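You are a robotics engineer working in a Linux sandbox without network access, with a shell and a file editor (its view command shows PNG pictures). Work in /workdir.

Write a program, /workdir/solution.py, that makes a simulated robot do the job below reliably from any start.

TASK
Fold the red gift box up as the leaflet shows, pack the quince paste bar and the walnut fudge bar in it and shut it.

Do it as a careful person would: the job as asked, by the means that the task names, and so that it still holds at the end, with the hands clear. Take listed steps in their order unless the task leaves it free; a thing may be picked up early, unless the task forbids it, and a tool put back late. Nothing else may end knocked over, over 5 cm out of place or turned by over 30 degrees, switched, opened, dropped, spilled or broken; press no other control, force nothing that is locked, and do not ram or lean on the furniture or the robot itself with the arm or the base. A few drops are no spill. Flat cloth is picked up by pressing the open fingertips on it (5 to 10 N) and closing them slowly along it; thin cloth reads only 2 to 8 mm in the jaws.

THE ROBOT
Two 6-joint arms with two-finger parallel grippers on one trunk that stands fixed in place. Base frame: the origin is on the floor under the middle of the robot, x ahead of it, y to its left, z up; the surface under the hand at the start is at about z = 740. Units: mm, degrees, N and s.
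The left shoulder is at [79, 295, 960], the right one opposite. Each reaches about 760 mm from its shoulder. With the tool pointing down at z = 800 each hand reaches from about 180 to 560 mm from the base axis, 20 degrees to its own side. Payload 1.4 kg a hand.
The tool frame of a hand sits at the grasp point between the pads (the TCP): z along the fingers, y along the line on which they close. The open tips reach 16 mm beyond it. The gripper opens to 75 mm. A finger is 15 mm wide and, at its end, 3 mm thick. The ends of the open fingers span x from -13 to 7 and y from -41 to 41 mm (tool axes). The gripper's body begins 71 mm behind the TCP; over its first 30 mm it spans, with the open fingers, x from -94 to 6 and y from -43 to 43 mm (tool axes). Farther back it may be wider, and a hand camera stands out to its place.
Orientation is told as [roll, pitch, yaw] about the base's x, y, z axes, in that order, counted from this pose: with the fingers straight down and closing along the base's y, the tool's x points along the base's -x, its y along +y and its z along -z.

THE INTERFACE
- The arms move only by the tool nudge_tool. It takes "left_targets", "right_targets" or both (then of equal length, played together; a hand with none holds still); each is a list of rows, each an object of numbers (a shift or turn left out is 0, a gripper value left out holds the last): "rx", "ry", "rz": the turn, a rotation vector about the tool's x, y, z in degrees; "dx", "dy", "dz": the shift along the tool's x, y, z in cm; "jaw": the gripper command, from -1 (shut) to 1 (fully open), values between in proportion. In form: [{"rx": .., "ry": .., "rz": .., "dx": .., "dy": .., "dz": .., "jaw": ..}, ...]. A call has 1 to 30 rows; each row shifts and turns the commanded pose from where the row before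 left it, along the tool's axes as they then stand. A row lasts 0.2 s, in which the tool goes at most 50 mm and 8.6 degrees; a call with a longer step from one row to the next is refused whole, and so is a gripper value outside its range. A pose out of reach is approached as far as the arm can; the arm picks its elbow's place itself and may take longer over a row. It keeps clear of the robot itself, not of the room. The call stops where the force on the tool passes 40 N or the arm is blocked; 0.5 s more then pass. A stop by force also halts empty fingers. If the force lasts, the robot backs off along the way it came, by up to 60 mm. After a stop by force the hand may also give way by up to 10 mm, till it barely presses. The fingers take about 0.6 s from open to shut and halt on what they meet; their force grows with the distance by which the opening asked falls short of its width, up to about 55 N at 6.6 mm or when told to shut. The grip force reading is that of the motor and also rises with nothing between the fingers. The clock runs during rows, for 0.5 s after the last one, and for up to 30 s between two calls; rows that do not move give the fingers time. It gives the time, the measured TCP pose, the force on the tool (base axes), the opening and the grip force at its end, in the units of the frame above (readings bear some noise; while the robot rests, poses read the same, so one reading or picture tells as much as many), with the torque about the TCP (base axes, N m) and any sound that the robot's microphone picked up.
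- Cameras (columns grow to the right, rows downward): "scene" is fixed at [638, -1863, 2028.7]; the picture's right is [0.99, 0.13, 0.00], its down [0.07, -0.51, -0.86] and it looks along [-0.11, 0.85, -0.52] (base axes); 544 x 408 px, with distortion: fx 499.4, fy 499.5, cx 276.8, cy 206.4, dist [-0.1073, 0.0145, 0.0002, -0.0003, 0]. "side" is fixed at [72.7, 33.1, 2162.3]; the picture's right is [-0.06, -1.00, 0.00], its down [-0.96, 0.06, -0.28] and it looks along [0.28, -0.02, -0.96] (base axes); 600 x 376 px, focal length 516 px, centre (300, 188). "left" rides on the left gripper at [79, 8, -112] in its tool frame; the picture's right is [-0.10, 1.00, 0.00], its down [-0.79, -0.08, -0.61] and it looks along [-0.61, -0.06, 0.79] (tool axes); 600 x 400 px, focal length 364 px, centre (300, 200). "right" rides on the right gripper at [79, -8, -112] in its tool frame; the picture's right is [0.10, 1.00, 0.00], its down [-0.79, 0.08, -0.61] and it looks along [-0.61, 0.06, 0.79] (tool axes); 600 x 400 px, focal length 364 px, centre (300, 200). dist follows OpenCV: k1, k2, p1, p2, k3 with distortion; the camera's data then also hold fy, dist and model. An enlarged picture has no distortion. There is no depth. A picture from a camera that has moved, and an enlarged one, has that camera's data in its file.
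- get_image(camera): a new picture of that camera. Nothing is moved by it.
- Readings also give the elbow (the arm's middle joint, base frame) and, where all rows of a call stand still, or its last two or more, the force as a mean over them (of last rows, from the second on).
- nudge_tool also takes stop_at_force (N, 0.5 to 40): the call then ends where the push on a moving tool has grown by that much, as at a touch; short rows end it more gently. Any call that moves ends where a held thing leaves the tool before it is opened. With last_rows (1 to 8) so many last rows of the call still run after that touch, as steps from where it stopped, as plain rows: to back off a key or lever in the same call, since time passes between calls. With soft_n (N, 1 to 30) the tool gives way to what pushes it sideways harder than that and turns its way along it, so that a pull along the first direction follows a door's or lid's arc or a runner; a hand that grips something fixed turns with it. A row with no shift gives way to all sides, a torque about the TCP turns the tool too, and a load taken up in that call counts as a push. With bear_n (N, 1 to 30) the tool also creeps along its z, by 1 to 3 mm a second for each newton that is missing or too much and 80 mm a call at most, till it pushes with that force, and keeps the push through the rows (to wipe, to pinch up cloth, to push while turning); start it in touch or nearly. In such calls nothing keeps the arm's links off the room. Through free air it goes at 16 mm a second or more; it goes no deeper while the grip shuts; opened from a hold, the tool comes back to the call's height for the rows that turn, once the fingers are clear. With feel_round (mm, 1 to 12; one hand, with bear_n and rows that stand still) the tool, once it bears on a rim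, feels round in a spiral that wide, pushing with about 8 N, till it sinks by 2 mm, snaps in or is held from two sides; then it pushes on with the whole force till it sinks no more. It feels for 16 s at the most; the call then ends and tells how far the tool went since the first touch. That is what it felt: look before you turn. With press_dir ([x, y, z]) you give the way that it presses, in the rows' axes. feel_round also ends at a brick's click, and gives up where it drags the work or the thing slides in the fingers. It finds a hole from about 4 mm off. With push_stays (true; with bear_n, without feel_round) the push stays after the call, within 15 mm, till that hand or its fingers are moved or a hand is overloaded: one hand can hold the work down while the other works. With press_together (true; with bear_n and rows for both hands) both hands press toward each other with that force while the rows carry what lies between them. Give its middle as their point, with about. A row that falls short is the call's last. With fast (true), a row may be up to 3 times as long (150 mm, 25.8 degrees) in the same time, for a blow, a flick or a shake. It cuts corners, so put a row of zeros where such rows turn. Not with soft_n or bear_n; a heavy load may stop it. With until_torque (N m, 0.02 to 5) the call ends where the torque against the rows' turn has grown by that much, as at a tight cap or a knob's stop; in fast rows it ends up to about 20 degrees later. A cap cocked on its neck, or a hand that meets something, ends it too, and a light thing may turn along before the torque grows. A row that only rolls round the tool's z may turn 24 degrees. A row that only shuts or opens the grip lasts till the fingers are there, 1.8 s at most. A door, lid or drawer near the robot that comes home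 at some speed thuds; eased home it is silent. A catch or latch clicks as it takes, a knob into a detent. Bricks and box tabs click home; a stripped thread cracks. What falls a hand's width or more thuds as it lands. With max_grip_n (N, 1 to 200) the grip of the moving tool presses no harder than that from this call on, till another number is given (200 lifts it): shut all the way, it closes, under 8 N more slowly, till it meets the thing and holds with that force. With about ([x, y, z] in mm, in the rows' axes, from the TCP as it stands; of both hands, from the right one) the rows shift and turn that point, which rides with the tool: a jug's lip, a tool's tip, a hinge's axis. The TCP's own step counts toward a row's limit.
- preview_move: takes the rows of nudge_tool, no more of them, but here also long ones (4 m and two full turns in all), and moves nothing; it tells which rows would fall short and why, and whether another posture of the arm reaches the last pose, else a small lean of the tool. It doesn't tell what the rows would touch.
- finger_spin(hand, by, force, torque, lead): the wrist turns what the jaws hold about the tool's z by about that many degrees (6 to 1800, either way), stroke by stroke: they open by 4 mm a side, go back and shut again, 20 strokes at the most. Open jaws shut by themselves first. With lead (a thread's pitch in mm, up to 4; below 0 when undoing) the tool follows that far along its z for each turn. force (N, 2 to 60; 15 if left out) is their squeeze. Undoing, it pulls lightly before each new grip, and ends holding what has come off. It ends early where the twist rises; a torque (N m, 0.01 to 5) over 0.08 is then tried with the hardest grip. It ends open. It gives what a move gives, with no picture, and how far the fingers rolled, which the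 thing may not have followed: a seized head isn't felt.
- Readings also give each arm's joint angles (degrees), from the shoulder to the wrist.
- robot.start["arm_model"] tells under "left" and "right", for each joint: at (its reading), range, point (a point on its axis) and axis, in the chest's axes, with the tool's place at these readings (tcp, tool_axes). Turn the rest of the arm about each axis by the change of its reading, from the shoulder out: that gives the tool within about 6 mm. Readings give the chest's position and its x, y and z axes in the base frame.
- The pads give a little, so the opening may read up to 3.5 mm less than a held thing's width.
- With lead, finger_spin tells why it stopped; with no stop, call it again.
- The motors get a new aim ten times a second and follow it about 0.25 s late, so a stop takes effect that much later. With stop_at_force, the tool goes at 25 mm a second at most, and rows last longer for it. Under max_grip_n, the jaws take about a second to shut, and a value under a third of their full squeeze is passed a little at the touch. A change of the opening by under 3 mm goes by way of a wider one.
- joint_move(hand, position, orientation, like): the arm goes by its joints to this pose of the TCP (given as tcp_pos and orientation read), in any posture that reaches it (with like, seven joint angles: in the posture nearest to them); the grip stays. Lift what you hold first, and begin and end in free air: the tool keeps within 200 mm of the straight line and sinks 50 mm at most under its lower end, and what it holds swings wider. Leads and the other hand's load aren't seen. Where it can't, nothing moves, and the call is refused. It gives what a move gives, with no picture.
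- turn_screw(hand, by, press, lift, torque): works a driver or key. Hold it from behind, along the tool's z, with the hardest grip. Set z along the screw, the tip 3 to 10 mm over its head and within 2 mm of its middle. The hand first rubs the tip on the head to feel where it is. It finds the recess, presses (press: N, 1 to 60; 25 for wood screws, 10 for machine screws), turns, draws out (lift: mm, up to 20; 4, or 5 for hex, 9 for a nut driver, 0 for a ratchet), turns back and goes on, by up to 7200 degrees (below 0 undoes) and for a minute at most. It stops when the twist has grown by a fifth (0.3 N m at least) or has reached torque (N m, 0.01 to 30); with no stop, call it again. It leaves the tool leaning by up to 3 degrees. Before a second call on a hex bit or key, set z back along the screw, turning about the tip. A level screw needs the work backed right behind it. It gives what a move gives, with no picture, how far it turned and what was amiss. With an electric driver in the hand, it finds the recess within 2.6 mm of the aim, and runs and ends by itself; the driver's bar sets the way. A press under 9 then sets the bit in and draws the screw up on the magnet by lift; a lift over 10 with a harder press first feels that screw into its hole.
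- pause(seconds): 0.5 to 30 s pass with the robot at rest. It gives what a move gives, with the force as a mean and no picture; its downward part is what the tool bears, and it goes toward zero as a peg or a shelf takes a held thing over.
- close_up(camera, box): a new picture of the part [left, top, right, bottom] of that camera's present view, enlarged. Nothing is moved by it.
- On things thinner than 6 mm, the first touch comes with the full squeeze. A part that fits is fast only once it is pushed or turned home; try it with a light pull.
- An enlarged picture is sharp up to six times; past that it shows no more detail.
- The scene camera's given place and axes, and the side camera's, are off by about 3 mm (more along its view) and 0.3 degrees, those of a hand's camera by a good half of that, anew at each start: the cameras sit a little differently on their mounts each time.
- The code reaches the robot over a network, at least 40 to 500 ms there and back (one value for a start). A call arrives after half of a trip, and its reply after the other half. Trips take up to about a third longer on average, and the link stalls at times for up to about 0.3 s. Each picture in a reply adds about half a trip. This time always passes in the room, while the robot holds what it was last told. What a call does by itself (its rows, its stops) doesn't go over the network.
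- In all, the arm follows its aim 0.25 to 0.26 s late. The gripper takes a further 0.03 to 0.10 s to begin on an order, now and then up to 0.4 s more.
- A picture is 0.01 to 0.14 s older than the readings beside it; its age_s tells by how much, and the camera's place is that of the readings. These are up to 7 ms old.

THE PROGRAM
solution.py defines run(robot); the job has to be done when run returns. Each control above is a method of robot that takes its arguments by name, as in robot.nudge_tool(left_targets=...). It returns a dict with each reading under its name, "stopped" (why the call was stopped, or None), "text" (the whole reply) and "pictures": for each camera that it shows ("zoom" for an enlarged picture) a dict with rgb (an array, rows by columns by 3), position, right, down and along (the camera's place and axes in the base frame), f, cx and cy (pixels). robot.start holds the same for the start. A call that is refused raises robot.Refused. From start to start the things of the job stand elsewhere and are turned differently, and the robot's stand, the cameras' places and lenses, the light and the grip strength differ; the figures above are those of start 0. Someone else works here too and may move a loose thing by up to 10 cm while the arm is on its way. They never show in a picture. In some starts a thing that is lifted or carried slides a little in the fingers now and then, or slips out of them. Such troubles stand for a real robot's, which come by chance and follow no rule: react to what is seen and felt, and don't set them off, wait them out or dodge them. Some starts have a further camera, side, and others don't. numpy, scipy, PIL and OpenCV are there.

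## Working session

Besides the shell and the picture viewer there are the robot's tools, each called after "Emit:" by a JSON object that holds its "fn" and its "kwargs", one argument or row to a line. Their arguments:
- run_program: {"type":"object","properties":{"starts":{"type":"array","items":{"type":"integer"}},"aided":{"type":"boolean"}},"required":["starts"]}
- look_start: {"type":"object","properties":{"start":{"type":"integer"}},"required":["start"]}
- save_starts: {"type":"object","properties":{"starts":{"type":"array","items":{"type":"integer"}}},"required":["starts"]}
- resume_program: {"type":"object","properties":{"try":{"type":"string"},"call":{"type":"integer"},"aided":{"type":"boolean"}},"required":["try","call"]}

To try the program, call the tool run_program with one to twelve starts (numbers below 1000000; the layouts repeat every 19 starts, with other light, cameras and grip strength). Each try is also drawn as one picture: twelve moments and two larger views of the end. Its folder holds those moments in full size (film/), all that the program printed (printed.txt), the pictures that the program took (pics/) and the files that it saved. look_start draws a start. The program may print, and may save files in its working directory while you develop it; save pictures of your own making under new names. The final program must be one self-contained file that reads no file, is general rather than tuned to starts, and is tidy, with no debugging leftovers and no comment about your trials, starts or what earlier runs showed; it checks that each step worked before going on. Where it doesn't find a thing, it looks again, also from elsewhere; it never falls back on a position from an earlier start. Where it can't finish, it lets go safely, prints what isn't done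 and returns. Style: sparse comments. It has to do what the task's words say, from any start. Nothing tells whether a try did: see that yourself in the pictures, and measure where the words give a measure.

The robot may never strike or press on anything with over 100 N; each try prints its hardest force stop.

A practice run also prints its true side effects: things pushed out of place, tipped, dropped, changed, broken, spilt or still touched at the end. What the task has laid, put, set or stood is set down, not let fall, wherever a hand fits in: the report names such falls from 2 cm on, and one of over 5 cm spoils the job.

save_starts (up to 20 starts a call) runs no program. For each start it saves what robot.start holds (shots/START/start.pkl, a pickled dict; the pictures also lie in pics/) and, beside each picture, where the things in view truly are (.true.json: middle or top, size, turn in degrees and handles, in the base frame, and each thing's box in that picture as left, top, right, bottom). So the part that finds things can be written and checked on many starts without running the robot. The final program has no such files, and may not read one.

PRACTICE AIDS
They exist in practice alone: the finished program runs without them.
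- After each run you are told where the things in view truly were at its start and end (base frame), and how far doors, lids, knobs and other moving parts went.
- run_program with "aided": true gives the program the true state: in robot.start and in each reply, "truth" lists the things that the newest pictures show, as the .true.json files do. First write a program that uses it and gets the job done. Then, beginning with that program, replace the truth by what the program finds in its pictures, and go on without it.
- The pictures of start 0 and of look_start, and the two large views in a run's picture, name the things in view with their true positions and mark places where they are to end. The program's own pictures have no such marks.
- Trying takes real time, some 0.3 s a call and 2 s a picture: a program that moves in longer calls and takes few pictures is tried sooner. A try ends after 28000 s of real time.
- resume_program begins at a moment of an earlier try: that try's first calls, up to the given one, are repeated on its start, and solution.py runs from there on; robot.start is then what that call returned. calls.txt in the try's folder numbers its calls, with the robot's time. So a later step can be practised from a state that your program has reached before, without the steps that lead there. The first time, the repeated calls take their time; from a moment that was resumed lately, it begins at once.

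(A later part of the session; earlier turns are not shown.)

Emit:
{"fn": "run_program", "kwargs": {
  "starts": [57,58,59,63,64,65,66,68,71],
  "aided": true
}}

```text
start 57: the program ran to its end; ended at 864 s after 355 calls; force stops 1, the hardest at 40 N; side effects: none; picture: runs/094_start57/film.png
truly, at the start (base frame, mm): red gift box middle [435.0, 115.0, 741.0], turned 162.0 degrees; quince paste bar middle [457.0, 444.0, 749.0], turned -89.0 degrees; red gift box inside top [434.0, 111.0, 743.0], turned 162.0 degrees; walnut fudge bar middle [436.0, -278.0, 749.0], turned -136.0 degrees; red gift box right lid wing middle [286.0, -17.0, 741.0], turned to 0.0 degrees (shut 90.0, open 0.0); red gift box tuck flap middle [357.0, -125.0, 741.0], turned to -0.0 degrees (shut 90.0, open 0.0); red gift box lid middle [382.0, -48.0, 741.0], turned to -0.0 degrees (shut 90.0, open 0.0); red gift box right back ear middle [305.0, 68.0, 741.0], turned to 0.0 degrees (shut 90.0, open 0.0); red gift box back wall middle [408.0, 33.0, 741.0], turned to -0.0 degrees (shut 90.0, open 0.0); red gift box left lid wing middle [478.0, -79.0, 741.0], turned to 0.0 degrees (shut 90.0, open 0.0); red gift box right outer wall middle [320.0, 152.0, 741.0], turned to -0.0 degrees (shut 90.0, open 0.0); red gift box right wall top middle [286.0, 163.0, 741.0], turned to 0.0 degrees (shut 90.0, open 0.0); red gift box right inner wall middle [252.0, 174.0, 741.0], turned to 0.0 degrees (shut 90.0, open 0.0); red gift box left back ear middle [512.0, 1.0, 741.0], turned to 0.0 degrees (shut 90.0, open 0.0); red gift box right front ear middle [358.0, 230.0, 741.0], turned to -0.0 degrees (shut 90.0, open 0.0); red gift box left outer wall middle [550.0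, 78.0, 741.0], turned to -0.0 degrees (shut 90.0, open 0.0)
truly, at the end (base frame, mm): red gift box middle [423.0, 8.0, 741.0], turned -87.0 degrees; quince paste bar middle [427.0, 12.0, 752.0], turned 95.0 degrees; red gift box inside top [427.0, 9.0, 743.0], turned -87.0 degrees; walnut fudge bar middle [428.0, 6.0, 771.0], turned -86.0 degrees; red gift box right wall top middle [428.0, -77.0, 807.0], turned to 79.4 degrees (shut 90.0, open 0.0); red gift box left wall top middle [418.0, 93.0, 807.0], turned to 79.6 degrees (shut 90.0, open 0.0); red gift box right front ear middle [394.0, -79.0, 775.0], turned to 89.5 degrees (shut 90.0, open 0.0); red gift box left front ear middle [384.0, 91.0, 775.0], turned to 89.5 degrees (shut 90.0, open 0.0); red gift box right outer wall middle [428.0, -80.0, 774.0], turned to 89.7 degrees (shut 90.0, open 0.0); red gift box right lid wing middle [429.0, -68.0, 780.0], turned to 91.2 degrees (shut 90.0, open 0.0); red gift box right inner wall middle [428.0, -73.0, 776.0], turned to 99.9 degrees (shut 90.0, open 0.0); red gift box left lid wing middle [420.0, 86.0, 780.0], turned to 89.1 degrees (shut 90.0, open 0.0); red gift box left outer wall middle [417.0, 97.0, 774.0], turned to 89.7 degrees (shut 90.0, open 0.0); red gift box left inner wall middle [418.0, 90.0, 776.0], turned to 99.6 degrees (shut 90.0, open 0.0); red gift box right back ear middle [457.0, -75.0, 772.0], turned to 89.5 degrees (shut 90.0, open 0.0); red gift box left back ear middle [447.0, 95.0, 772.0], turned to 89.5 degrees (shut 90.0, open 0.0)
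truly, parts that move: red gift box right lid wing turns from 90 (shut) to 0 (open) degrees: 0 at the start, 0 to 157.2 on the way, 91.2 at the end; red gift box tuck flap turns from 90 (shut) to 0 (open) degrees: -0 at the start, -3.3 to 127.5 on the way, 88 at the end; red gift box lid turns from 90 (shut) to 0 (open) degrees: -0 at the start, -10.6 to 91.5 on the way, 91.5 at the end; red gift box right back ear turns from 90 (shut) to 0 (open) degrees: 0 at the start, -23.6 to 151.2 on the way, 89.5 at the end; red gift box back wall turns from 90 (shut) to 0 (open) degrees: -0 at the start, -0.3 to 145 on the way, 91.2 at the end; red gift box left lid wing turns from 90 (shut) to 0 (open) degrees: 0 at the start, 0 to 154.4 on the way, 89.1 at the end; red gift box right outer wall turns from 90 (shut) to 0 (open) degrees: -0 at the start, -0 to 90.2 on the way, 89.7 at the end; red gift box right wall top turns from 90 (shut) to 0 (open) degrees: 0 at the start, 0 to 89.8 on the way, 79.4 at the end
lid=-1 tuck=5(+3) wingR=90(-1)
MARK bend_tuck 331 t 794.0 real 837
tuck gripped l 333 tip (-18 61 185) err (-1 1 2) F (-3 -6 0) w2.1 | wingR=91 tuck=10 lid=4 bearR=89 back=84 wingL=89 topR=79 bearL=89 outerL=90 fearL=90 topL=80 innerL=100 box 432,5,741 -87 0
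lid held l 334 tip (-18 62 183) err (-1 0 4) F (-3 -5 7) w2.1 | wingR=91 tuck=8 lid=3 bearR=89 back=84 wingL=89 topR=79 bearL=89 outerL=90 fearL=90 topL=80 innerL=100 box 432,5,742 -87 0
tuck l 335 tip (-19 67 166) err (0 3 -1) F (-1 -2 8) w2.1 | wingR=91 tuck=98 back=84 wingL=89 topR=79 bearL=89 outerL=90 front=86 fearL=90 topL=80 innerL=100 box 432,6,744 -88 3
lid free l 339 tip (-66 -4 209) err (0 5 2) F (3 3 0) w25.1 | wingR=91 tuck=57 lid=1.3 back=84 wingL=89 topR=79 bearL=89 outerL=90 front=86 fearL=90 topL=80 innerL=100 box 425,7,741 -87 0
see 342 sh 0.83/978 at 422 1 272 d -3 -6 -1.4 back=85 lid=1(-0) tuck=55(-1)
MARK shut_lid 342 t 822.5 real 866
astride l 344 tip (0 64 161) err (-1 -1 1) F (1 5 4) w60.6 | wingR=91 tuck=99 lid=16 bearR=90 back=86 wingL=89 topR=79 bearL=90 outerL=90 front=86 topL=80 innerL=100 box 425,7,741 -87 0
gathered l 345 tip (0 38 142) err (-1 -7 0) F (2 5 5) w35.1 | wingR=91 tuck=127 lid=17 back=86 wingL=89 topR=79 bearL=90 outerL=90 front=86 fearL=90 topL=80 innerL=100 box 425,7,741 -87 0
see 346 sh 0.89/377 at 423 3 271 d -2 -4 -1.6 lid=16(-1) tuck=131(+3)
in l 347 tip (-1 -22 88) err (-1 8 7) F (1 0 2) w39.8 | wingR=91 tuck=110 lid=71 back=91 wingL=89 topR=79 fearR=90 outerL=90 front=86 fearL=90 topL=80 innerL=100 box 424,8,741 -86 0
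open l 348 tip (-1 -20 78) err (0 0 5) F (-1 2 3) w74.9 | wingR=91 tuck=96 lid=80 wingL=89 topR=79 innerR=100 fearR=90 outerL=90 front=84 fearL=90 topL=80 innerL=100 box 423,9,741 -87 0
see 349 sh 0.93/345 at 418 5 272 d -5 -4 -0.9 lid=80(-0) tuck=101(+5)
close l 350 tip (-3 -26 61) err (2 3 6) F (-7 -3 18) w74.7 | wingR=91 tuck=88 lid=91 wingL=89 topR=79 innerR=100 fearR=90 outerL=90 front=84 fearL=90 topL=80 innerL=100 box 423,9,741 -87 0
held l 351 tip (-4 -26 61) err (2 3 6) F (-5 -2 15) w75.0 | wingR=91 tuck=88 lid=92 wingL=89 topR=79 innerR=100 fearR=90 outerL=90 front=84 fearL=90 topL=80 innerL=100 box 423,8,741 -87 0
off l 352 tip (-4 -28 134) err (3 5 3) F (0 0 -3) w75.0 | wingR=91 tuck=88 lid=92 wingL=89 topR=79 innerR=100 fearR=90 outerL=90 front=84 fearL=90 topL=80 innerL=100 box 423,8,741 -87 0
see 355 sh 0.86/721 at 417 3 272 d -6 -5 -0.8 back=92 lid=93 tuck=100
The box is folded, packed and shut.
real time 906.7 calls 355

start 58: the program ran to its end; ended at 913 s after 370 calls; force stops 0; side effects: none; picture: runs/094_start58/film.png
truly, at the start (base frame, mm): red gift box middle [463.0, 173.0, 741.0], turned -92.0 degrees; quince paste bar middle [502.0, 527.0, 749.0], turned -118.0 degrees; red gift box inside top [467.0, 173.0, 743.0], turned -92.0 degrees; walnut fudge bar middle [557.0, -298.0, 749.0], turned 82.0 degrees; red gift box left front ear middle [383.0, 286.0, 741.0], turned to -0.0 degrees (shut 90.0, open 0.0); red gift box front wall middle [377.0, 177.0, 741.0], turned to 0.0 degrees (shut 90.0, open 0.0); red gift box left outer wall middle [469.0, 294.0, 741.0], turned to -0.0 degrees (shut 90.0, open 0.0); red gift box right front ear middle [374.0, 68.0, 741.0], turned to -0.0 degrees (shut 90.0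, open 0.0); red gift box left wall top middle [470.0, 330.0, 741.0], turned to 0.0 degrees (shut 90.0, open 0.0); red gift box left inner wall middle [472.0, 365.0, 741.0], turned to 0.0 degrees (shut 90.0, open 0.0); red gift box right outer wall middle [458.0, 53.0, 741.0], turned to -0.0 degrees (shut 90.0, open 0.0); red gift box left back ear middle [553.0, 278.0, 741.0], turned to 0.0 degrees (shut 90.0, open 0.0); red gift box back wall middle [550.0, 170.0, 741.0], turned to -0.0 degrees (shut 90.0, open 0.0); red gift box right wall top middle [457.0, 17.0, 741.0], turned to 0.0 degrees (shut 90.0, open 0.0); red gift box right back ear middle [544.0, 61.0, 741.0], turned to 0.0 degrees (shut 90.0, open 0.0); red gift box right inner wall middle [455.0, -18.0, 741.0], turned to 0.0 degrees (shut 90.0, open 0.0)
truly, at the end (base frame, mm): red gift box middle [440.0, -4.0, 741.0], turned -90.0 degrees; quince paste bar middle [448.0, 1.0, 752.0], turned 91.0 degrees; red gift box inside top [444.0, -4.0, 743.0], turned -90.0 degrees; walnut fudge bar middle [447.0, -1.0, 771.0], turned -90.0 degrees; red gift box right wall top middle [440.0, -90.0, 807.0], turned to 82.4 degrees (shut 90.0, open 0.0); red gift box left wall top middle [440.0, 81.0, 807.0], turned to 82.9 degrees (shut 90.0, open 0.0); red gift box right front ear middle [407.0, -89.0, 774.0], turned to 89.5 degrees (shut 90.0, open 0.0); red gift box right outer wall middle [440.0, -93.0, 774.0], turned to 89.6 degrees (shut 90.0, open 0.0); red gift box right lid wing middle [441.0, -81.0, 780.0], turned to 90.7 degrees (shut 90.0, open 0.0); red gift box left front ear middle [407.0, 81.0, 774.0], turned to 89.5 degrees (shut 90.0, open 0.0); red gift box right inner wall middle [440.0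, -86.0, 775.0], turned to 96.9 degrees (shut 90.0, open 0.0); red gift box left lid wing middle [441.0, 73.0, 780.0], turned to 89.7 degrees (shut 90.0, open 0.0); red gift box left outer wall middle [440.0, 84.0, 774.0], turned to 89.6 degrees (shut 90.0, open 0.0); red gift box left inner wall middle [440.0, 77.0, 775.0], turned to 96.4 degrees (shut 90.0, open 0.0); red gift box right back ear middle [469.0, -90.0, 772.0], turned to 89.5 degrees (shut 90.0, open 0.0); red gift box left back ear middle [469.0, 81.0, 772.0], turned to 89.5 degrees (shut 90.0, open 0.0)
truly, parts that move: red gift box left front ear turns from 90 (shut) to 0 (open) degrees: -0 at the start, -33.5 to 158.3 on the way, 89.5 at the end; red gift box front wall turns from 90 (shut) to 0 (open) degrees: 0 at the start, 0 to 148.4 on the way, 85.4 at the end; red gift box left outer wall turns from 90 (shut) to 0 (open) degrees: -0 at the start, -0 to 90.2 on the way, 89.6 at the end; red gift box right front ear turns from 90 (shut) to 0 (open) degrees: -0 at the start, -33.5 to 155.3 on the way, 89.5 at the end; red gift box left wall top turns from 90 (shut) to 0 (open) degrees: 0 at the start, 0 to 94.4 on the way, 82.9 at the end; red gift box left inner wall turns from 90 (shut) to 0 (open) degrees: 0 at the start, 0 to 111.4 on the way, 96.4 at the end; red gift box right outer wall turns from 90 (shut) to 0 (open) degrees: -0 at the start, -0.1 to 90 on the way, 89.6 at the end; red gift box left back ear turns from 90 (shut) to 0 (open) degrees: 0 at the start, -22.9 to 145.6 on the way, 89.5 at the end
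2) tuck=4(+3) wingR=90(-0)
MARK bend_tuck 346 t 843.0 real 871
tuck gripped l 348 tip (-30 56 190) err (-2 -3 -3) F (-2 -1 2) w2.0 | fearL=89 outerL=90 topL=83 innerL=96 bearL=89 back=85 topR=82 bearR=89 wingL=90 lid=2.3 wingR=91 tuck=11 box 445,-7,741 -91 0
lid held l 349 tip (-30 59 187) err (-2 -2 0) F (-1 -5 7) w2.0 | fearL=89 outerL=90 topL=83 innerL=96 bearL=89 back=85 topR=82 bearR=89 wingL=90 lid=1.4 wingR=91 tuck=9 box 445,-7,742 -91 0
tuck l 350 tip (-32 61 166) err (0 3 -1) F (-1 -3 5) w2.0 | fearL=89 front=86 outerL=90 topL=83 innerL=96 bearL=89 back=85 topR=82 wingL=90 lid=0.5 wingR=91 tuck=100 box 445,-6,747 -91 6
lid free l 354 tip (-79 -11 214) err (0 0 -3) F (2 2 1) w24.8 | fearL=89 front=86 outerL=90 topL=83 innerL=96 bearL=89 back=85 topR=82 wingL=90 lid=1.5 wingR=91 tuck=58 box 443,-6,741 -90 0
see 357 sh 0.86/988 at 440 -0 -89 d -3 6 0.6 back=85 lid=0 tuck=57(-0)
MARK shut_lid 357 t 871.5 real 899
astride l 359 tip (-16 67 164) err (1 -4 -1) F (0 4 4) w60.4 | fearL=89 front=86 outerL=90 topL=83 innerL=96 bearL=89 back=86 topR=82 wingL=90 lid=15 wingR=91 tuck=97 box 443,-6,741 -90 0
gathered l 360 tip (-15 39 140) err (0 -7 1) F (1 4 4) w34.8 | fearL=89 front=86 outerL=90 topL=83 innerL=96 bearL=90 back=87 topR=82 wingL=90 lid=14 wingR=91 tuck=130 box 443,-6,741 -90 0
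see 361 sh 0.88/387 at 439 2 -90 d -4 8 0.3 lid=14(-1) tuck=130(+0)
in l 362 tip (-13 -20 88) err (-1 5 7) F (1 1 2) w37.3 | fearL=90 front=86 outerL=90 fearR=90 topL=83 innerL=96 back=91 topR=82 wingL=90 lid=70 wingR=91 tuck=120 box 443,-6,741 -90 0
open l 363 tip (-13 -17 78) err (0 -4 4) F (0 2 4) w75.0 | fearL=90 front=85 outerL=90 fearR=90 topL=83 innerL=96 back=91 topR=82 wingL=90 lid=77 wingR=91 tuck=98 box 441,-5,741 -90 0
see 364 sh 0.81/323 at 436 4 -89 d -5 9 0.6 lid=83(+6) tuck=100(+2)
close l 365 tip (-14 -24 60) err (2 2 7) F (-4 -1 16) w74.9 | fearL=90 front=85 outerL=90 fearR=90 topL=83 innerL=96 back=91 topR=82 wingL=90 lid=91 wingR=91 tuck=88 box 440,-4,741 -90 0
held l 366 tip (-14 -23 60) err (2 2 7) F (-4 -1 15) w75.0 | fearL=90 front=85 outerL=90 fearR=90 topL=83 innerL=96 back=91 topR=82 wingL=90 lid=92 wingR=91 tuck=88 box 440,-4,741 -90 0
off l 367 tip (-14 -22 138) err (2 0 -1) F (1 0 -1) w75.0 | fearL=90 front=85 outerL=90 fearR=90 topL=83 innerL=96 back=91 topR=82 wingL=90 lid=91 wingR=91 tuck=88 box 440,-4,741 -90 0
see 370 sh 0.88/747 at 434 1 -89 d -6 5 0.6 back=92 lid=93 tuck=100
The box is folded, packed and shut.
real time 940.3 calls 370

start 59: the program ran to its end; ended at 1000 s after 421 calls; force stops 1, the hardest at 40 N; side effects: none; picture: runs/094_start59/film.png
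truly, at the start (base frame, mm): red gift box middle [497.0, 45.0, 741.0], turned -157.0 degrees; quince paste bar middle [515.0, 239.0, 749.0], turned -14.0 degrees; red gift box inside top [499.0, 41.0, 743.0], turned -157.0 degrees; walnut fudge bar middle [487.0, -376.0, 749.0], turned 42.0 degrees; red gift box right inner wall middle [320.0, -30.0, 741.0], turned to 0.0 degrees (shut 90.0, open 0.0); red gift box right wall top middle [353.0, -16.0, 741.0], turned to 0.0 degrees (shut 90.0, open 0.0); red gift box right back ear middle [430.0, -76.0, 741.0], turned to 0.0 degrees (shut 90.0, open 0.0); red gift box right outer wall middle [386.0, -2.0, 741.0], turned to -0.0 degrees (shut 90.0, open 0.0); red gift box right lid wing middle [471.0, -153.0, 741.0], turned to 0.0 degrees (shut 90.0, open 0.0); red gift box right front ear middle [364.0, 81.0, 741.0], turned to -0.0 degrees (shut 90.0, open 0.0); red gift box back wall middle [531.0, -35.0, 741.0], turned to -0.0 degrees (shut 90.0, open 0.0); red gift box lid middle [564.0, -114.0, 741.0], turned to -0.0 degrees (shut 90.0, open 0.0); red gift box tuck flap middle [595.0, -188.0, 741.0], turned to -0.0 degrees (shut 90.0, open 0.0); red gift box front wall middle [464.0, 124.0, 741.0], turned to 0.0 degrees (shut 90.0, open 0.0); red gift box left back ear middle [631.0, 8.0, 741.0], turned to 0.0 degrees (shut 90.0, open 0.0); red gift box left lid wing middle [657.0, -74.0, 741.0], turned to 0.0 degrees (shut 90.0, open 0.0)
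truly, at the end (base frame, mm): red gift box middle [444.0, -12.0, 741.0], turned -90.0 degrees; quince paste bar middle [451.0, -19.0, 752.0], turned -87.0 degrees; red gift box inside top [448.0, -12.0, 743.0], turned -90.0 degrees; walnut fudge bar middle [448.0, -9.0, 771.0], turned 88.0 degrees; red gift box right wall top middle [444.0, -97.0, 807.0], turned to 82.5 degrees (shut 90.0, open 0.0); red gift box left wall top middle [445.0, 73.0, 807.0], turned to 80.4 degrees (shut 90.0, open 0.0); red gift box right lid wing middle [451.0, -89.0, 791.0], turned to 89.4 degrees (shut 90.0, open 0.0); red gift box right front ear middle [411.0, -97.0, 774.0], turned to 89.4 degrees (shut 90.0, open 0.0); red gift box left lid wing middle [452.0, 66.0, 791.0], turned to 88.9 degrees (shut 90.0, open 0.0); red gift box left front ear middle [412.0, 73.0, 774.0], turned to 89.4 degrees (shut 90.0, open 0.0); red gift box right outer wall middle [444.0, -100.0, 774.0], turned to 89.6 degrees (shut 90.0, open 0.0); red gift box right inner wall middle [444.0, -93.0, 775.0], turned to 96.9 degrees (shut 90.0, open 0.0); red gift box left outer wall middle [445.0, 77.0, 774.0], turned to 89.6 degrees (shut 90.0, open 0.0); red gift box left inner wall middle [445.0, 70.0, 776.0], turned to 98.8 degrees (shut 90.0, open 0.0); red gift box right back ear middle [478.0, -97.0, 775.0], turned to 89.7 degrees (shut 90.0, open 0.0); red gift box lid middle [455.0, -12.0, 815.0], turned to 87.7 degrees (shut 90.0, open 0.0)
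truly, parts that move: red gift box right inner wall turns from 90 (shut) to 0 (open) degrees: 0 at the start, 0 to 110.9 on the way, 96.9 at the end; red gift box right wall top turns from 90 (shut) to 0 (open) degrees: 0 at the start, 0 to 96.5 on the way, 82.5 at the end; red gift box right back ear turns from 90 (shut) to 0 (open) degrees: 0 at the start, -26.9 to 142.8 on the way, 89.7 at the end; red gift box right outer wall turns from 90 (shut) to 0 (open) degrees: -0 at the start, -0 to 90 on the way, 89.6 at the end; red gift box right lid wing turns from 90 (shut) to 0 (open) degrees: 0 at the start, 0 to 152.9 on the way, 89.4 at the end; red gift box right front ear turns from 90 (shut) to 0 (open) degrees: -0 at the start, -35.2 to 149.4 on the way, 89.4 at the end; red gift box back wall turns from 90 (shut) to 0 (open) degrees: -0 at the start, -0.3 to 146.2 on the way, 91.2 at the end; red gift box lid turns from 90 (shut) to 0 (open) degrees: -0 at the start, -12 to 100.1 on the way, 87.7 at the end
uterL=90 topL=80 innerL=99 box 441,-8,741 -91 0
held l 387 tip (-10 -35 60) err (1 12 8) F (-5 -4 16) w74.8 | innerR=97 topR=82 wingR=90 fearR=89 lid=100 tuck=78 front=85 wingL=89 fearL=89 outerL=90 topL=80 innerL=99 box 441,-9,741 -91 0
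off l 388 tip (-10 -30 135) err (1 7 2) F (2 0 -2) w74.9 | innerR=97 topR=82 wingR=90 fearR=89 lid=88 tuck=88 front=85 wingL=89 fearL=89 outerL=90 topL=80 innerL=99 box 441,-9,741 -91 0
see 391 sh 0.88/806 at 440 -9 -90 d -1 -0 0.7 back=84 lid=87 tuck=94
close l 394 tip (-11 -34 59) err (1 10 8) F (-5 -3 17) w74.8 | innerR=97 topR=82 wingR=90 fearR=89 lid=100 tuck=79 front=85 wingL=89 fearL=89 outerL=90 topL=80 innerL=99 box 443,-11,741 -90 0
held l 395 tip (-11 -34 59) err (0 10 8) F (-6 -3 16) w74.8 | innerR=97 topR=82 wingR=90 fearR=89 lid=100 tuck=79 front=85 wingL=89 fearL=89 outerL=90 topL=80 innerL=99 box 443,-11,741 -90 0
off l 396 tip (-11 -31 135) err (1 7 3) F (0 -1 -3) w74.9 | innerR=97 topR=82 wingR=89 fearR=89 lid=88 tuck=88 front=85 wingL=89 fearL=89 outerL=90 topL=80 innerL=99 box 443,-11,741 -90 0
see 399 sh 0.88/815 at 442 -11 -90 d -1 -0 0.2 back=84 lid=87(-1) tuck=96
close l 402 tip (-9 -34 60) err (1 11 8) F (-6 -3 19) w75.0 | innerR=97 topR=82 wingR=89 fearR=89 lid=100 tuck=79 front=85 wingL=89 fearL=89 outerL=90 topL=80 innerL=99 box 444,-11,741 -90 0
held l 403 tip (-9 -34 60) err (1 11 8) F (-5 -3 16) w75.0 | innerR=97 topR=82 wingR=89 fearR=89 lid=100 tuck=78 front=85 wingL=89 fearL=89 outerL=90 topL=80 innerL=99 box 444,-11,741 -90 0
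off l 404 tip (-9 -29 133) err (0 6 4) F (1 1 -2) w74.8 | innerR=97 topR=82 wingR=89 fearR=89 lid=88 tuck=88 front=85 wingL=89 fearL=89 outerL=90 topL=80 innerL=99 box 444,-11,741 -90 0
see 407 sh 0.89/817 at 442 -12 -90 d -2 -1 0.2 back=84 lid=87 tuck=96
close l 410 tip (-8 -33 59) err (1 11 8) F (-5 -4 18) w74.7 | innerR=97 topR=82 wingR=89 fearR=89 lid=100 tuck=79 front=85 wingL=89 fearL=89 outerL=90 topL=80 innerL=99 box 444,-11,741 -90 0
held l 411 tip (-9 -33 59) err (0 10 8) F (-5 -4 16) w74.8 | innerR=97 topR=82 wingR=89 fearR=89 lid=100 tuck=78 front=85 wingL=89 fearL=89 outerL=90 topL=80 innerL=99 box 444,-12,741 -90 0
off l 412 tip (-9 -29 136) err (0 7 1) F (0 -1 -3) w74.9 | innerR=97 topR=82 wingR=89 fearR=89 lid=88 tuck=88 front=85 wingL=89 fearL=89 outerL=90 topL=80 innerL=99 box 444,-12,741 -90 0
see 415 sh 0.88/811 at 443 -12 -90 d -1 0 0.3 back=84 lid=87(-1) tuck=94
Stopped: could not shut the lid. Not done: shut the lid.
real time 1031.0 calls 421

start 63: the program ran to its end; ended at 788 s after 339 calls; force stops 0; side effects: none; picture: runs/094_start63/film.png
truly, at the start (base frame, mm): red gift box middle [447.0, 165.0, 741.0], turned -122.0 degrees; quince paste bar middle [642.0, 391.0, 749.0], turned -72.0 degrees; red gift box inside top [451.0, 163.0, 743.0], turned -122.0 degrees; walnut fudge bar middle [502.0, -162.0, 749.0], turned 150.0 degrees; red gift box left front ear middle [432.0, 302.0, 741.0], turned to -0.0 degrees (shut 90.0, open 0.0); red gift box left inner wall middle [548.0, 329.0, 741.0], turned to 0.0 degrees (shut 90.0, open 0.0); red gift box front wall middle [374.0, 210.0, 741.0], turned to 0.0 degrees (shut 90.0, open 0.0); red gift box left wall top middle [529.0, 299.0, 741.0], turned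 to 0.0 degrees (shut 90.0, open 0.0)
truly, at the end (base frame, mm): red gift box middle [440.0, -9.0, 741.0], turned -90.0 degrees; quince paste bar middle [440.0, -21.0, 752.0], turned 94.0 degrees; red gift box inside top [444.0, -9.0, 743.0], turned -90.0 degrees; walnut fudge bar middle [443.0, -6.0, 771.0], turned -91.0 degrees; red gift box right wall top middle [440.0, -94.0, 807.0], turned to 80.8 degrees (shut 90.0, open 0.0); red gift box left wall top middle [439.0, 76.0, 807.0], turned to 79.5 degrees (shut 90.0, open 0.0); red gift box right front ear middle [406.0, -94.0, 775.0], turned to 89.5 degrees (shut 90.0, open 0.0); red gift box left front ear middle [406.0, 76.0, 775.0], turned to 89.5 degrees (shut 90.0, open 0.0); red gift box right lid wing middle [441.0, -86.0, 780.0], turned to 89.1 degrees (shut 90.0, open 0.0); red gift box right outer wall middle [440.0, -97.0, 774.0], turned to 89.6 degrees (shut 90.0, open 0.0); red gift box left lid wing middle [441.0, 68.0, 780.0], turned to 89.8 degrees (shut 90.0, open 0.0); red gift box left outer wall middle [439.0, 80.0, 774.0], turned to 89.7 degrees (shut 90.0, open 0.0); red gift box right inner wall middle [440.0, -90.0, 776.0], turned to 98.5 degrees (shut 90.0, open 0.0); red gift box left inner wall middle [439.0, 73.0, 776.0], turned to 99.7 degrees (shut 90.0, open 0.0); red gift box right back ear middle [469.0, -94.0, 772.0], turned to 89.5 degrees (shut 90.0, open 0.0); red gift box left back ear middle [469.0, 76.0, 772.0], turned to 89.5 degrees (shut 90.0, open 0.0)
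truly, parts that move: red gift box left front ear turns from 90 (shut) to 0 (open) degrees: -0 at the start, -28.5 to 159.4 on the way, 89.5 at the end; red gift box left inner wall turns from 90 (shut) to 0 (open) degrees: 0 at the start, 0 to 111.2 on the way, 99.7 at the end; red gift box front wall turns from 90 (shut) to 0 (open) degrees: 0 at the start, 0 to 147.3 on the way, 84.3 at the end; red gift box left wall top turns from 90 (shut) to 0 (open) degrees: 0 at the start, 0 to 90.1 on the way, 79.5 at the end; red gift box left outer wall turns from 90 (shut) to 0 (open) degrees: -0 at the start, -0 to 90 on the way, 89.7 at the end; red gift box right front ear turns from 90 (shut) to 0 (open) degrees: -0 at the start, -28.5 to 152.7 on the way, 89.5 at the end; red gift box right outer wall turns from 90 (shut) to 0 (open) degrees: -0 at the start, -0.1 to 90.4 on the way, 89.6 at the end; red gift box left back ear turns from 90 (shut) to 0 (open) degrees: 0 at the start, -20 to 145 on the way, 89.5 at the end
87(-1)
MARK bend_tuck 315 t 724.3 real 791
tuck gripped l 317 tip (-29 66 189) err (-1 -3 -1) F (-3 -5 0) w2.1 | fearL=90 innerL=100 topL=80 outerL=90 bearL=89 back=84 topR=81 bearR=89 wingR=88 wingL=90 lid=2.7 tuck=11 box 445,-10,741 -91 0
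lid held l 318 tip (-29 67 186) err (0 -2 1) F (-2 -6 8) w2.1 | fearL=90 innerL=100 topL=80 outerL=90 bearL=89 back=84 topR=81 bearR=89 wingR=88 wingL=90 lid=2.9 tuck=9 box 445,-10,742 -91 0
tuck l 319 tip (-30 70 166) err (1 2 -1) F (-1 -2 7) w2.1 | fearL=90 innerL=100 front=86 topL=80 outerL=90 bearL=89 back=84 topR=81 wingR=88 wingL=90 tuck=100 box 446,-11,746 -90 4
lid free l 323 tip (-76 -8 210) err (-1 3 0) F (2 2 -1) w25.0 | fearL=90 innerL=100 front=86 topL=80 outerL=90 bearL=89 back=84 topR=81 wingR=88 wingL=90 lid=1.0 tuck=58 box 445,-11,741 -90 0
see 326 sh 0.86/976 at 448 -8 -89 d 3 3 0.9 back=84 lid=1 tuck=57(-0)
MARK shut_lid 326 t 750.5 real 821
astride l 328 tip (-12 79 165) err (-1 -6 -1) F (1 6 4) w61.3 | innerL=100 topL=80 outerL=90 bearL=89 back=85 topR=81 innerR=98 bearR=89 wingR=88 wingL=90 lid=14 tuck=97 box 445,-11,741 -90 0
gathered l 329 tip (-11 50 142) err (-2 -10 0) F (2 5 5) w35.0 | innerL=100 front=86 topL=80 outerL=90 bearL=90 back=86 topR=81 innerR=98 wingR=88 wingL=90 lid=13 tuck=129 box 445,-11,741 -90 0
see 330 sh 0.86/384 at 447 -6 -89 d 2 5 0.8 lid=12(-1) tuck=130(+1)
in l 331 tip (-9 -16 87) err (-3 7 8) F (0 1 3) w36.6 | fearL=90 innerL=100 front=86 topL=80 outerL=90 fearR=90 back=91 topR=81 wingR=89 wingL=90 lid=72 tuck=116 box 445,-11,741 -90 0
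open l 332 tip (-10 -10 79) err (-1 -4 4) F (0 1 4) w74.7 | fearL=90 innerL=100 front=84 topL=80 outerL=90 fearR=90 back=91 topR=81 wingR=89 wingL=90 lid=76 tuck=98 box 442,-10,741 -90 0
see 333 sh 0.88/351 at 443 -4 -89 d 1 6 1.0 lid=76(-1) tuck=100(+2)
close l 334 tip (-11 -14 61) err (1 1 7) F (-4 -1 15) w74.7 | fearL=90 innerL=100 front=84 topL=80 outerL=90 fearR=90 topR=81 innerR=98 wingR=89 wingL=90 lid=91 tuck=88 box 440,-9,741 -90 0
held l 335 tip (-10 -14 61) err (1 0 7) F (-3 0 13) w74.7 | fearL=90 innerL=100 front=84 topL=80 outerL=90 fearR=90 topR=81 innerR=98 wingR=89 wingL=90 lid=91 tuck=88 box 440,-9,741 -90 0
off l 336 tip (-11 -16 136) err (2 2 2) F (-1 -1 -2) w74.7 | fearL=90 innerL=100 front=84 topL=80 outerL=90 fearR=90 topR=81 innerR=98 wingR=89 wingL=90 lid=91 tuck=88 box 440,-9,741 -90 0
see 339 sh 0.88/737 at 440 -6 -89 d -0 3 0.9 back=92 lid=89 tuck=98
The box is folded, packed and shut.
real time 858.4 calls 339

start 64: the program ran to its end; ended at 845 s after 332 calls; force stops 1, the hardest at 40 N; side effects: none; picture: runs/094_start64/film.png
truly, at the start (base frame, mm): red gift box middle [501.0, 67.0, 741.0], turned 128.0 degrees; quince paste bar middle [561.0, 396.0, 749.0], turned -19.0 degrees; red gift box inside top [498.0, 65.0, 743.0], turned 128.0 degrees; walnut fudge bar middle [568.0, -261.0, 749.0], turned 50.0 degrees; red gift box tuck flap middle [302.0, -88.0, 741.0], turned to -0.0 degrees (shut 90.0, open 0.0); red gift box lid middle [366.0, -38.0, 741.0], turned to -0.0 degrees (shut 90.0, open 0.0); red gift box left lid wing middle [428.0, -118.0, 741.0], turned to 0.0 degrees (shut 90.0, open 0.0); red gift box right lid wing middle [304.0, 41.0, 741.0], turned to -0.0 degrees (shut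 90.0, open 0.0); red gift box back wall middle [433.0, 14.0, 741.0], turned to -0.0 degrees (shut 90.0, open 0.0); red gift box left back ear middle [501.0, -71.0, 741.0], turned to 0.0 degrees (shut 90.0, open 0.0); red gift box right back ear middle [367.0, 101.0, 741.0], turned to 0.0 degrees (shut 90.0, open 0.0); red gift box left outer wall middle [576.0, -28.0, 741.0], turned to -0.0 degrees (shut 90.0, open 0.0); red gift box right outer wall middle [426.0, 163.0, 741.0], turned to -0.0 degrees (shut 90.0, open 0.0); red gift box left wall top middle [598.0, -56.0, 741.0], turned to 0.0 degrees (shut 90.0, open 0.0); red gift box right wall top middle [404.0, 191.0, 741.0], turned to 0.0 degrees (shut 90.0, open 0.0); red gift box left inner wall middle [620.0, -84.0, 741.0], turned to 0.0 degrees (shut 90.0, open 0.0)
truly, at the end (base frame, mm): red gift box middle [429.0, -8.0, 741.0], turned -89.0 degrees; quince paste bar middle [436.0, -6.0, 752.0], turned -86.0 degrees; red gift box inside top [433.0, -8.0, 743.0], turned -89.0 degrees; walnut fudge bar middle [432.0, -8.0, 771.0], turned 89.0 degrees; red gift box right wall top middle [430.0, -93.0, 806.0], turned to 93.3 degrees (shut 90.0, open 0.0); red gift box left wall top middle [428.0, 77.0, 807.0], turned to 79.9 degrees (shut 90.0, open 0.0); red gift box right front ear middle [397.0, -93.0, 775.0], turned to 89.4 degrees (shut 90.0, open 0.0); red gift box left front ear middle [395.0, 77.0, 775.0], turned to 89.5 degrees (shut 90.0, open 0.0); red gift box right outer wall middle [430.0, -96.0, 774.0], turned to 89.6 degrees (shut 90.0, open 0.0); red gift box right lid wing middle [431.0, -85.0, 780.0], turned to 90.6 degrees (shut 90.0, open 0.0); red gift box right inner wall middle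 [430.0, -89.0, 774.0], turned to 86.0 degrees (shut 90.0, open 0.0); red gift box left lid wing middle [430.0, 69.0, 780.0], turned to 89.1 degrees (shut 90.0, open 0.0); red gift box left outer wall middle [428.0, 81.0, 774.0], turned to 89.7 degrees (shut 90.0, open 0.0); red gift box left inner wall middle [428.0, 74.0, 776.0], turned to 99.3 degrees (shut 90.0, open 0.0); red gift box right back ear middle [459.0, -93.0, 772.0], turned to 89.5 degrees (shut 90.0, open 0.0); red gift box left back ear middle [458.0, 77.0, 772.0], turned to 89.5 degrees (shut 90.0, open 0.0)
truly, parts that move: red gift box tuck flap turns from 90 (shut) to 0 (open) degrees: -0 at the start, -1.9 to 125.7 on the way, 87.9 at the end; red gift box lid turns from 90 (shut) to 0 (open) degrees: -0 at the start, -9.9 to 91.6 on the way, 91.6 at the end; red gift box left lid wing turns from 90 (shut) to 0 (open) degrees: 0 at the start, 0 to 154.1 on the way, 89.1 at the end; red gift box right lid wing turns from 90 (shut) to 0 (open) degrees: -0 at the start, -0 to 154.2 on the way, 90.6 at the end; red gift box back wall turns from 90 (shut) to 0 (open) degrees: -0 at the start, -0.3 to 147.7 on the way, 91.2 at the end; red gift box left back ear turns from 90 (shut) to 0 (open) degrees: 0 at the start, -30.7 to 142.8 on the way, 89.5 at the end; red gift box right back ear turns from 90 (shut) to 0 (open) degrees: 0 at the start, -30.7 to 157.5 on the way, 89.5 at the end; red gift box left outer wall turns from 90 (shut) to 0 (open) degrees: -0 at the start, -0 to 90 on the way, 89.7 at the end
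uck 308 t 774.5 real 792
tuck gripped l 310 tip (-31 53 187) err (-1 -2 1) F (-3 -4 -1) w2.3 | tuck=10 lid=2.7 wingL=88 wingR=91 back=85 bearL=89 bearR=89 outerL=90 topL=80 topR=94 innerL=99 fearL=89 box 434,-10,741 -90 0
lid held l 311 tip (-31 56 184) err (-2 0 3) F (-2 -5 7) w2.3 | tuck=9 lid=1.0 wingL=88 wingR=91 back=85 bearL=89 bearR=89 outerL=90 topL=80 topR=94 innerL=99 fearL=89 box 434,-10,742 -90 0
== lean left -2 [498.  22. 905.]
tuck l 312 tip (-31 59 165) err (0 5 1) F (-1 -2 7) w2.3 | tuck=97 wingL=88 wingR=91 back=85 bearL=89 outerL=90 topL=80 topR=94 innerL=99 front=85 fearL=89 box 434,-9,747 -90 5
lid free l 316 tip (-80 -15 206) err (0 3 4) F (2 2 -1) w24.9 | tuck=56 lid=1.2 wingL=88 wingR=91 back=85 bearL=89 outerL=90 topL=80 topR=94 innerL=99 front=85 fearL=89 box 433,-10,741 -89 0
see 319 sh 0.86/1005 at 426 -5 272 d -7 5 0.9 back=86 lid=1 tuck=56(-1)
MARK shut_lid 319 t 803.4 real 822
astride l 321 tip (-13 62 163) err (-2 -3 -1) F (2 5 5) w60.7 | tuck=95 lid=15 wingL=88 wingR=91 back=86 bearL=90 bearR=89 outerL=90 topL=80 topR=94 innerL=99 front=85 box 433,-10,741 -89 0
gathered l 322 tip (-11 33 142) err (-3 -6 0) F (2 4 4) w35.0 | tuck=126 lid=16 wingL=88 wingR=91 back=86 bearL=90 outerL=90 topL=80 topR=94 innerL=99 front=85 fearL=90 box 433,-10,741 -89 0
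see 323 sh 0.90/383 at 426 -2 272 d -7 8 0.7 lid=15(-1) tuck=129(+3)
in l 324 tip (-11 -26 85) err (-3 7 10) F (1 1 3) w34.5 | tuck=116 lid=73 wingL=89 wingR=91 back=91 outerL=90 topL=80 topR=93 innerL=99 fearR=89 front=85 fearL=90 box 433,-10,741 -89 0
open l 325 tip (-12 -25 76) err (0 -2 7) F (-1 1 4) w74.7 | tuck=97 lid=79 wingL=89 wingR=91 back=91 outerL=90 topL=80 topR=93 innerL=99 fearR=89 front=85 fearL=90 box 434,-9,741 -89 0
see 326 sh 0.92/345 at 427 -0 272 d -7 9 0.7 lid=79(-0) tuck=99(+2)
close l 327 tip (-12 -30 59) err (2 6 8) F (-7 -3 18) w74.9 | tuck=88 lid=91 wingL=89 wingR=91 bearL=90 outerL=90 topL=80 topR=93 innerL=99 fearR=89 front=85 fearL=90 box 429,-7,741 -90 0
held l 328 tip (-13 -30 59) err (1 6 8) F (-6 -2 15) w74.6 | tuck=88 lid=92 wingL=89 wingR=91 bearL=90 outerL=90 topL=80 topR=93 innerL=99 fearR=89 front=85 fearL=90 box 429,-8,741 -89 0
off l 329 tip (-12 -26 135) err (0 2 2) F (0 1 -2) w74.7 | tuck=88 lid=92 wingL=89 wingR=91 outerL=90 topL=80 topR=93 innerL=99 innerR=86 fearR=89 front=85 fearL=90 box 429,-8,741 -89 0
see 332 sh 0.89/738 at 421 -2 271 d -8 6 0.4 back=92 lid=93 tuck=100
The box is folded, packed and shut.
real time 864.2 calls 332

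start 65: the program ran to its end; ended at 807 s after 333 calls; force stops 1, the hardest at 40 N; side effects: none; picture: runs/094_start65/film.png
truly, at the start (base frame, mm): red gift box middle [459.0, -5.0, 741.0], turned 138.0 degrees; quince paste bar middle [347.0, 443.0, 749.0], turned 88.0 degrees; red gift box inside top [456.0, -8.0, 743.0], turned 138.0 degrees; walnut fudge bar middle [284.0, -345.0, 749.0], turned 162.0 degrees; red gift box lid middle [345.0, -134.0, 741.0], turned to -0.0 degrees (shut 90.0, open 0.0); red gift box right lid wing middle [270.0, -67.0, 741.0], turned to 0.0 degrees (shut 90.0, open 0.0); red gift box tuck flap middle [291.0, -194.0, 741.0], turned to -0.0 degrees (shut 90.0, open 0.0); red gift box back wall middle [401.0, -70.0, 741.0], turned to -0.0 degrees (shut 90.0, open 0.0); red gift box right back ear middle [321.0, 3.0, 741.0], turned to 0.0 degrees (shut 90.0, open 0.0); red gift box left lid wing middle [421.0, -201.0, 741.0], turned to 0.0 degrees (shut 90.0, open 0.0); red gift box right inner wall middle [315.0, 122.0, 741.0], turned to 0.0 degrees (shut 90.0, open 0.0); red gift box left back ear middle [484.0, -141.0, 741.0], turned to 0.0 degrees (shut 90.0, open 0.0); red gift box right wall top middle [341.0, 99.0, 741.0], turned to 0.0 degrees (shut 90.0, open 0.0); red gift box right outer wall middle [368.0, 75.0, 741.0], turned to -0.0 degrees (shut 90.0, open 0.0); red gift box right front ear middle [434.0, 131.0, 741.0], turned to -0.0 degrees (shut 90.0, open 0.0); red gift box left outer wall middle [550.0, -85.0, 741.0], turned to -0.0 degrees (shut 90.0, open 0.0)
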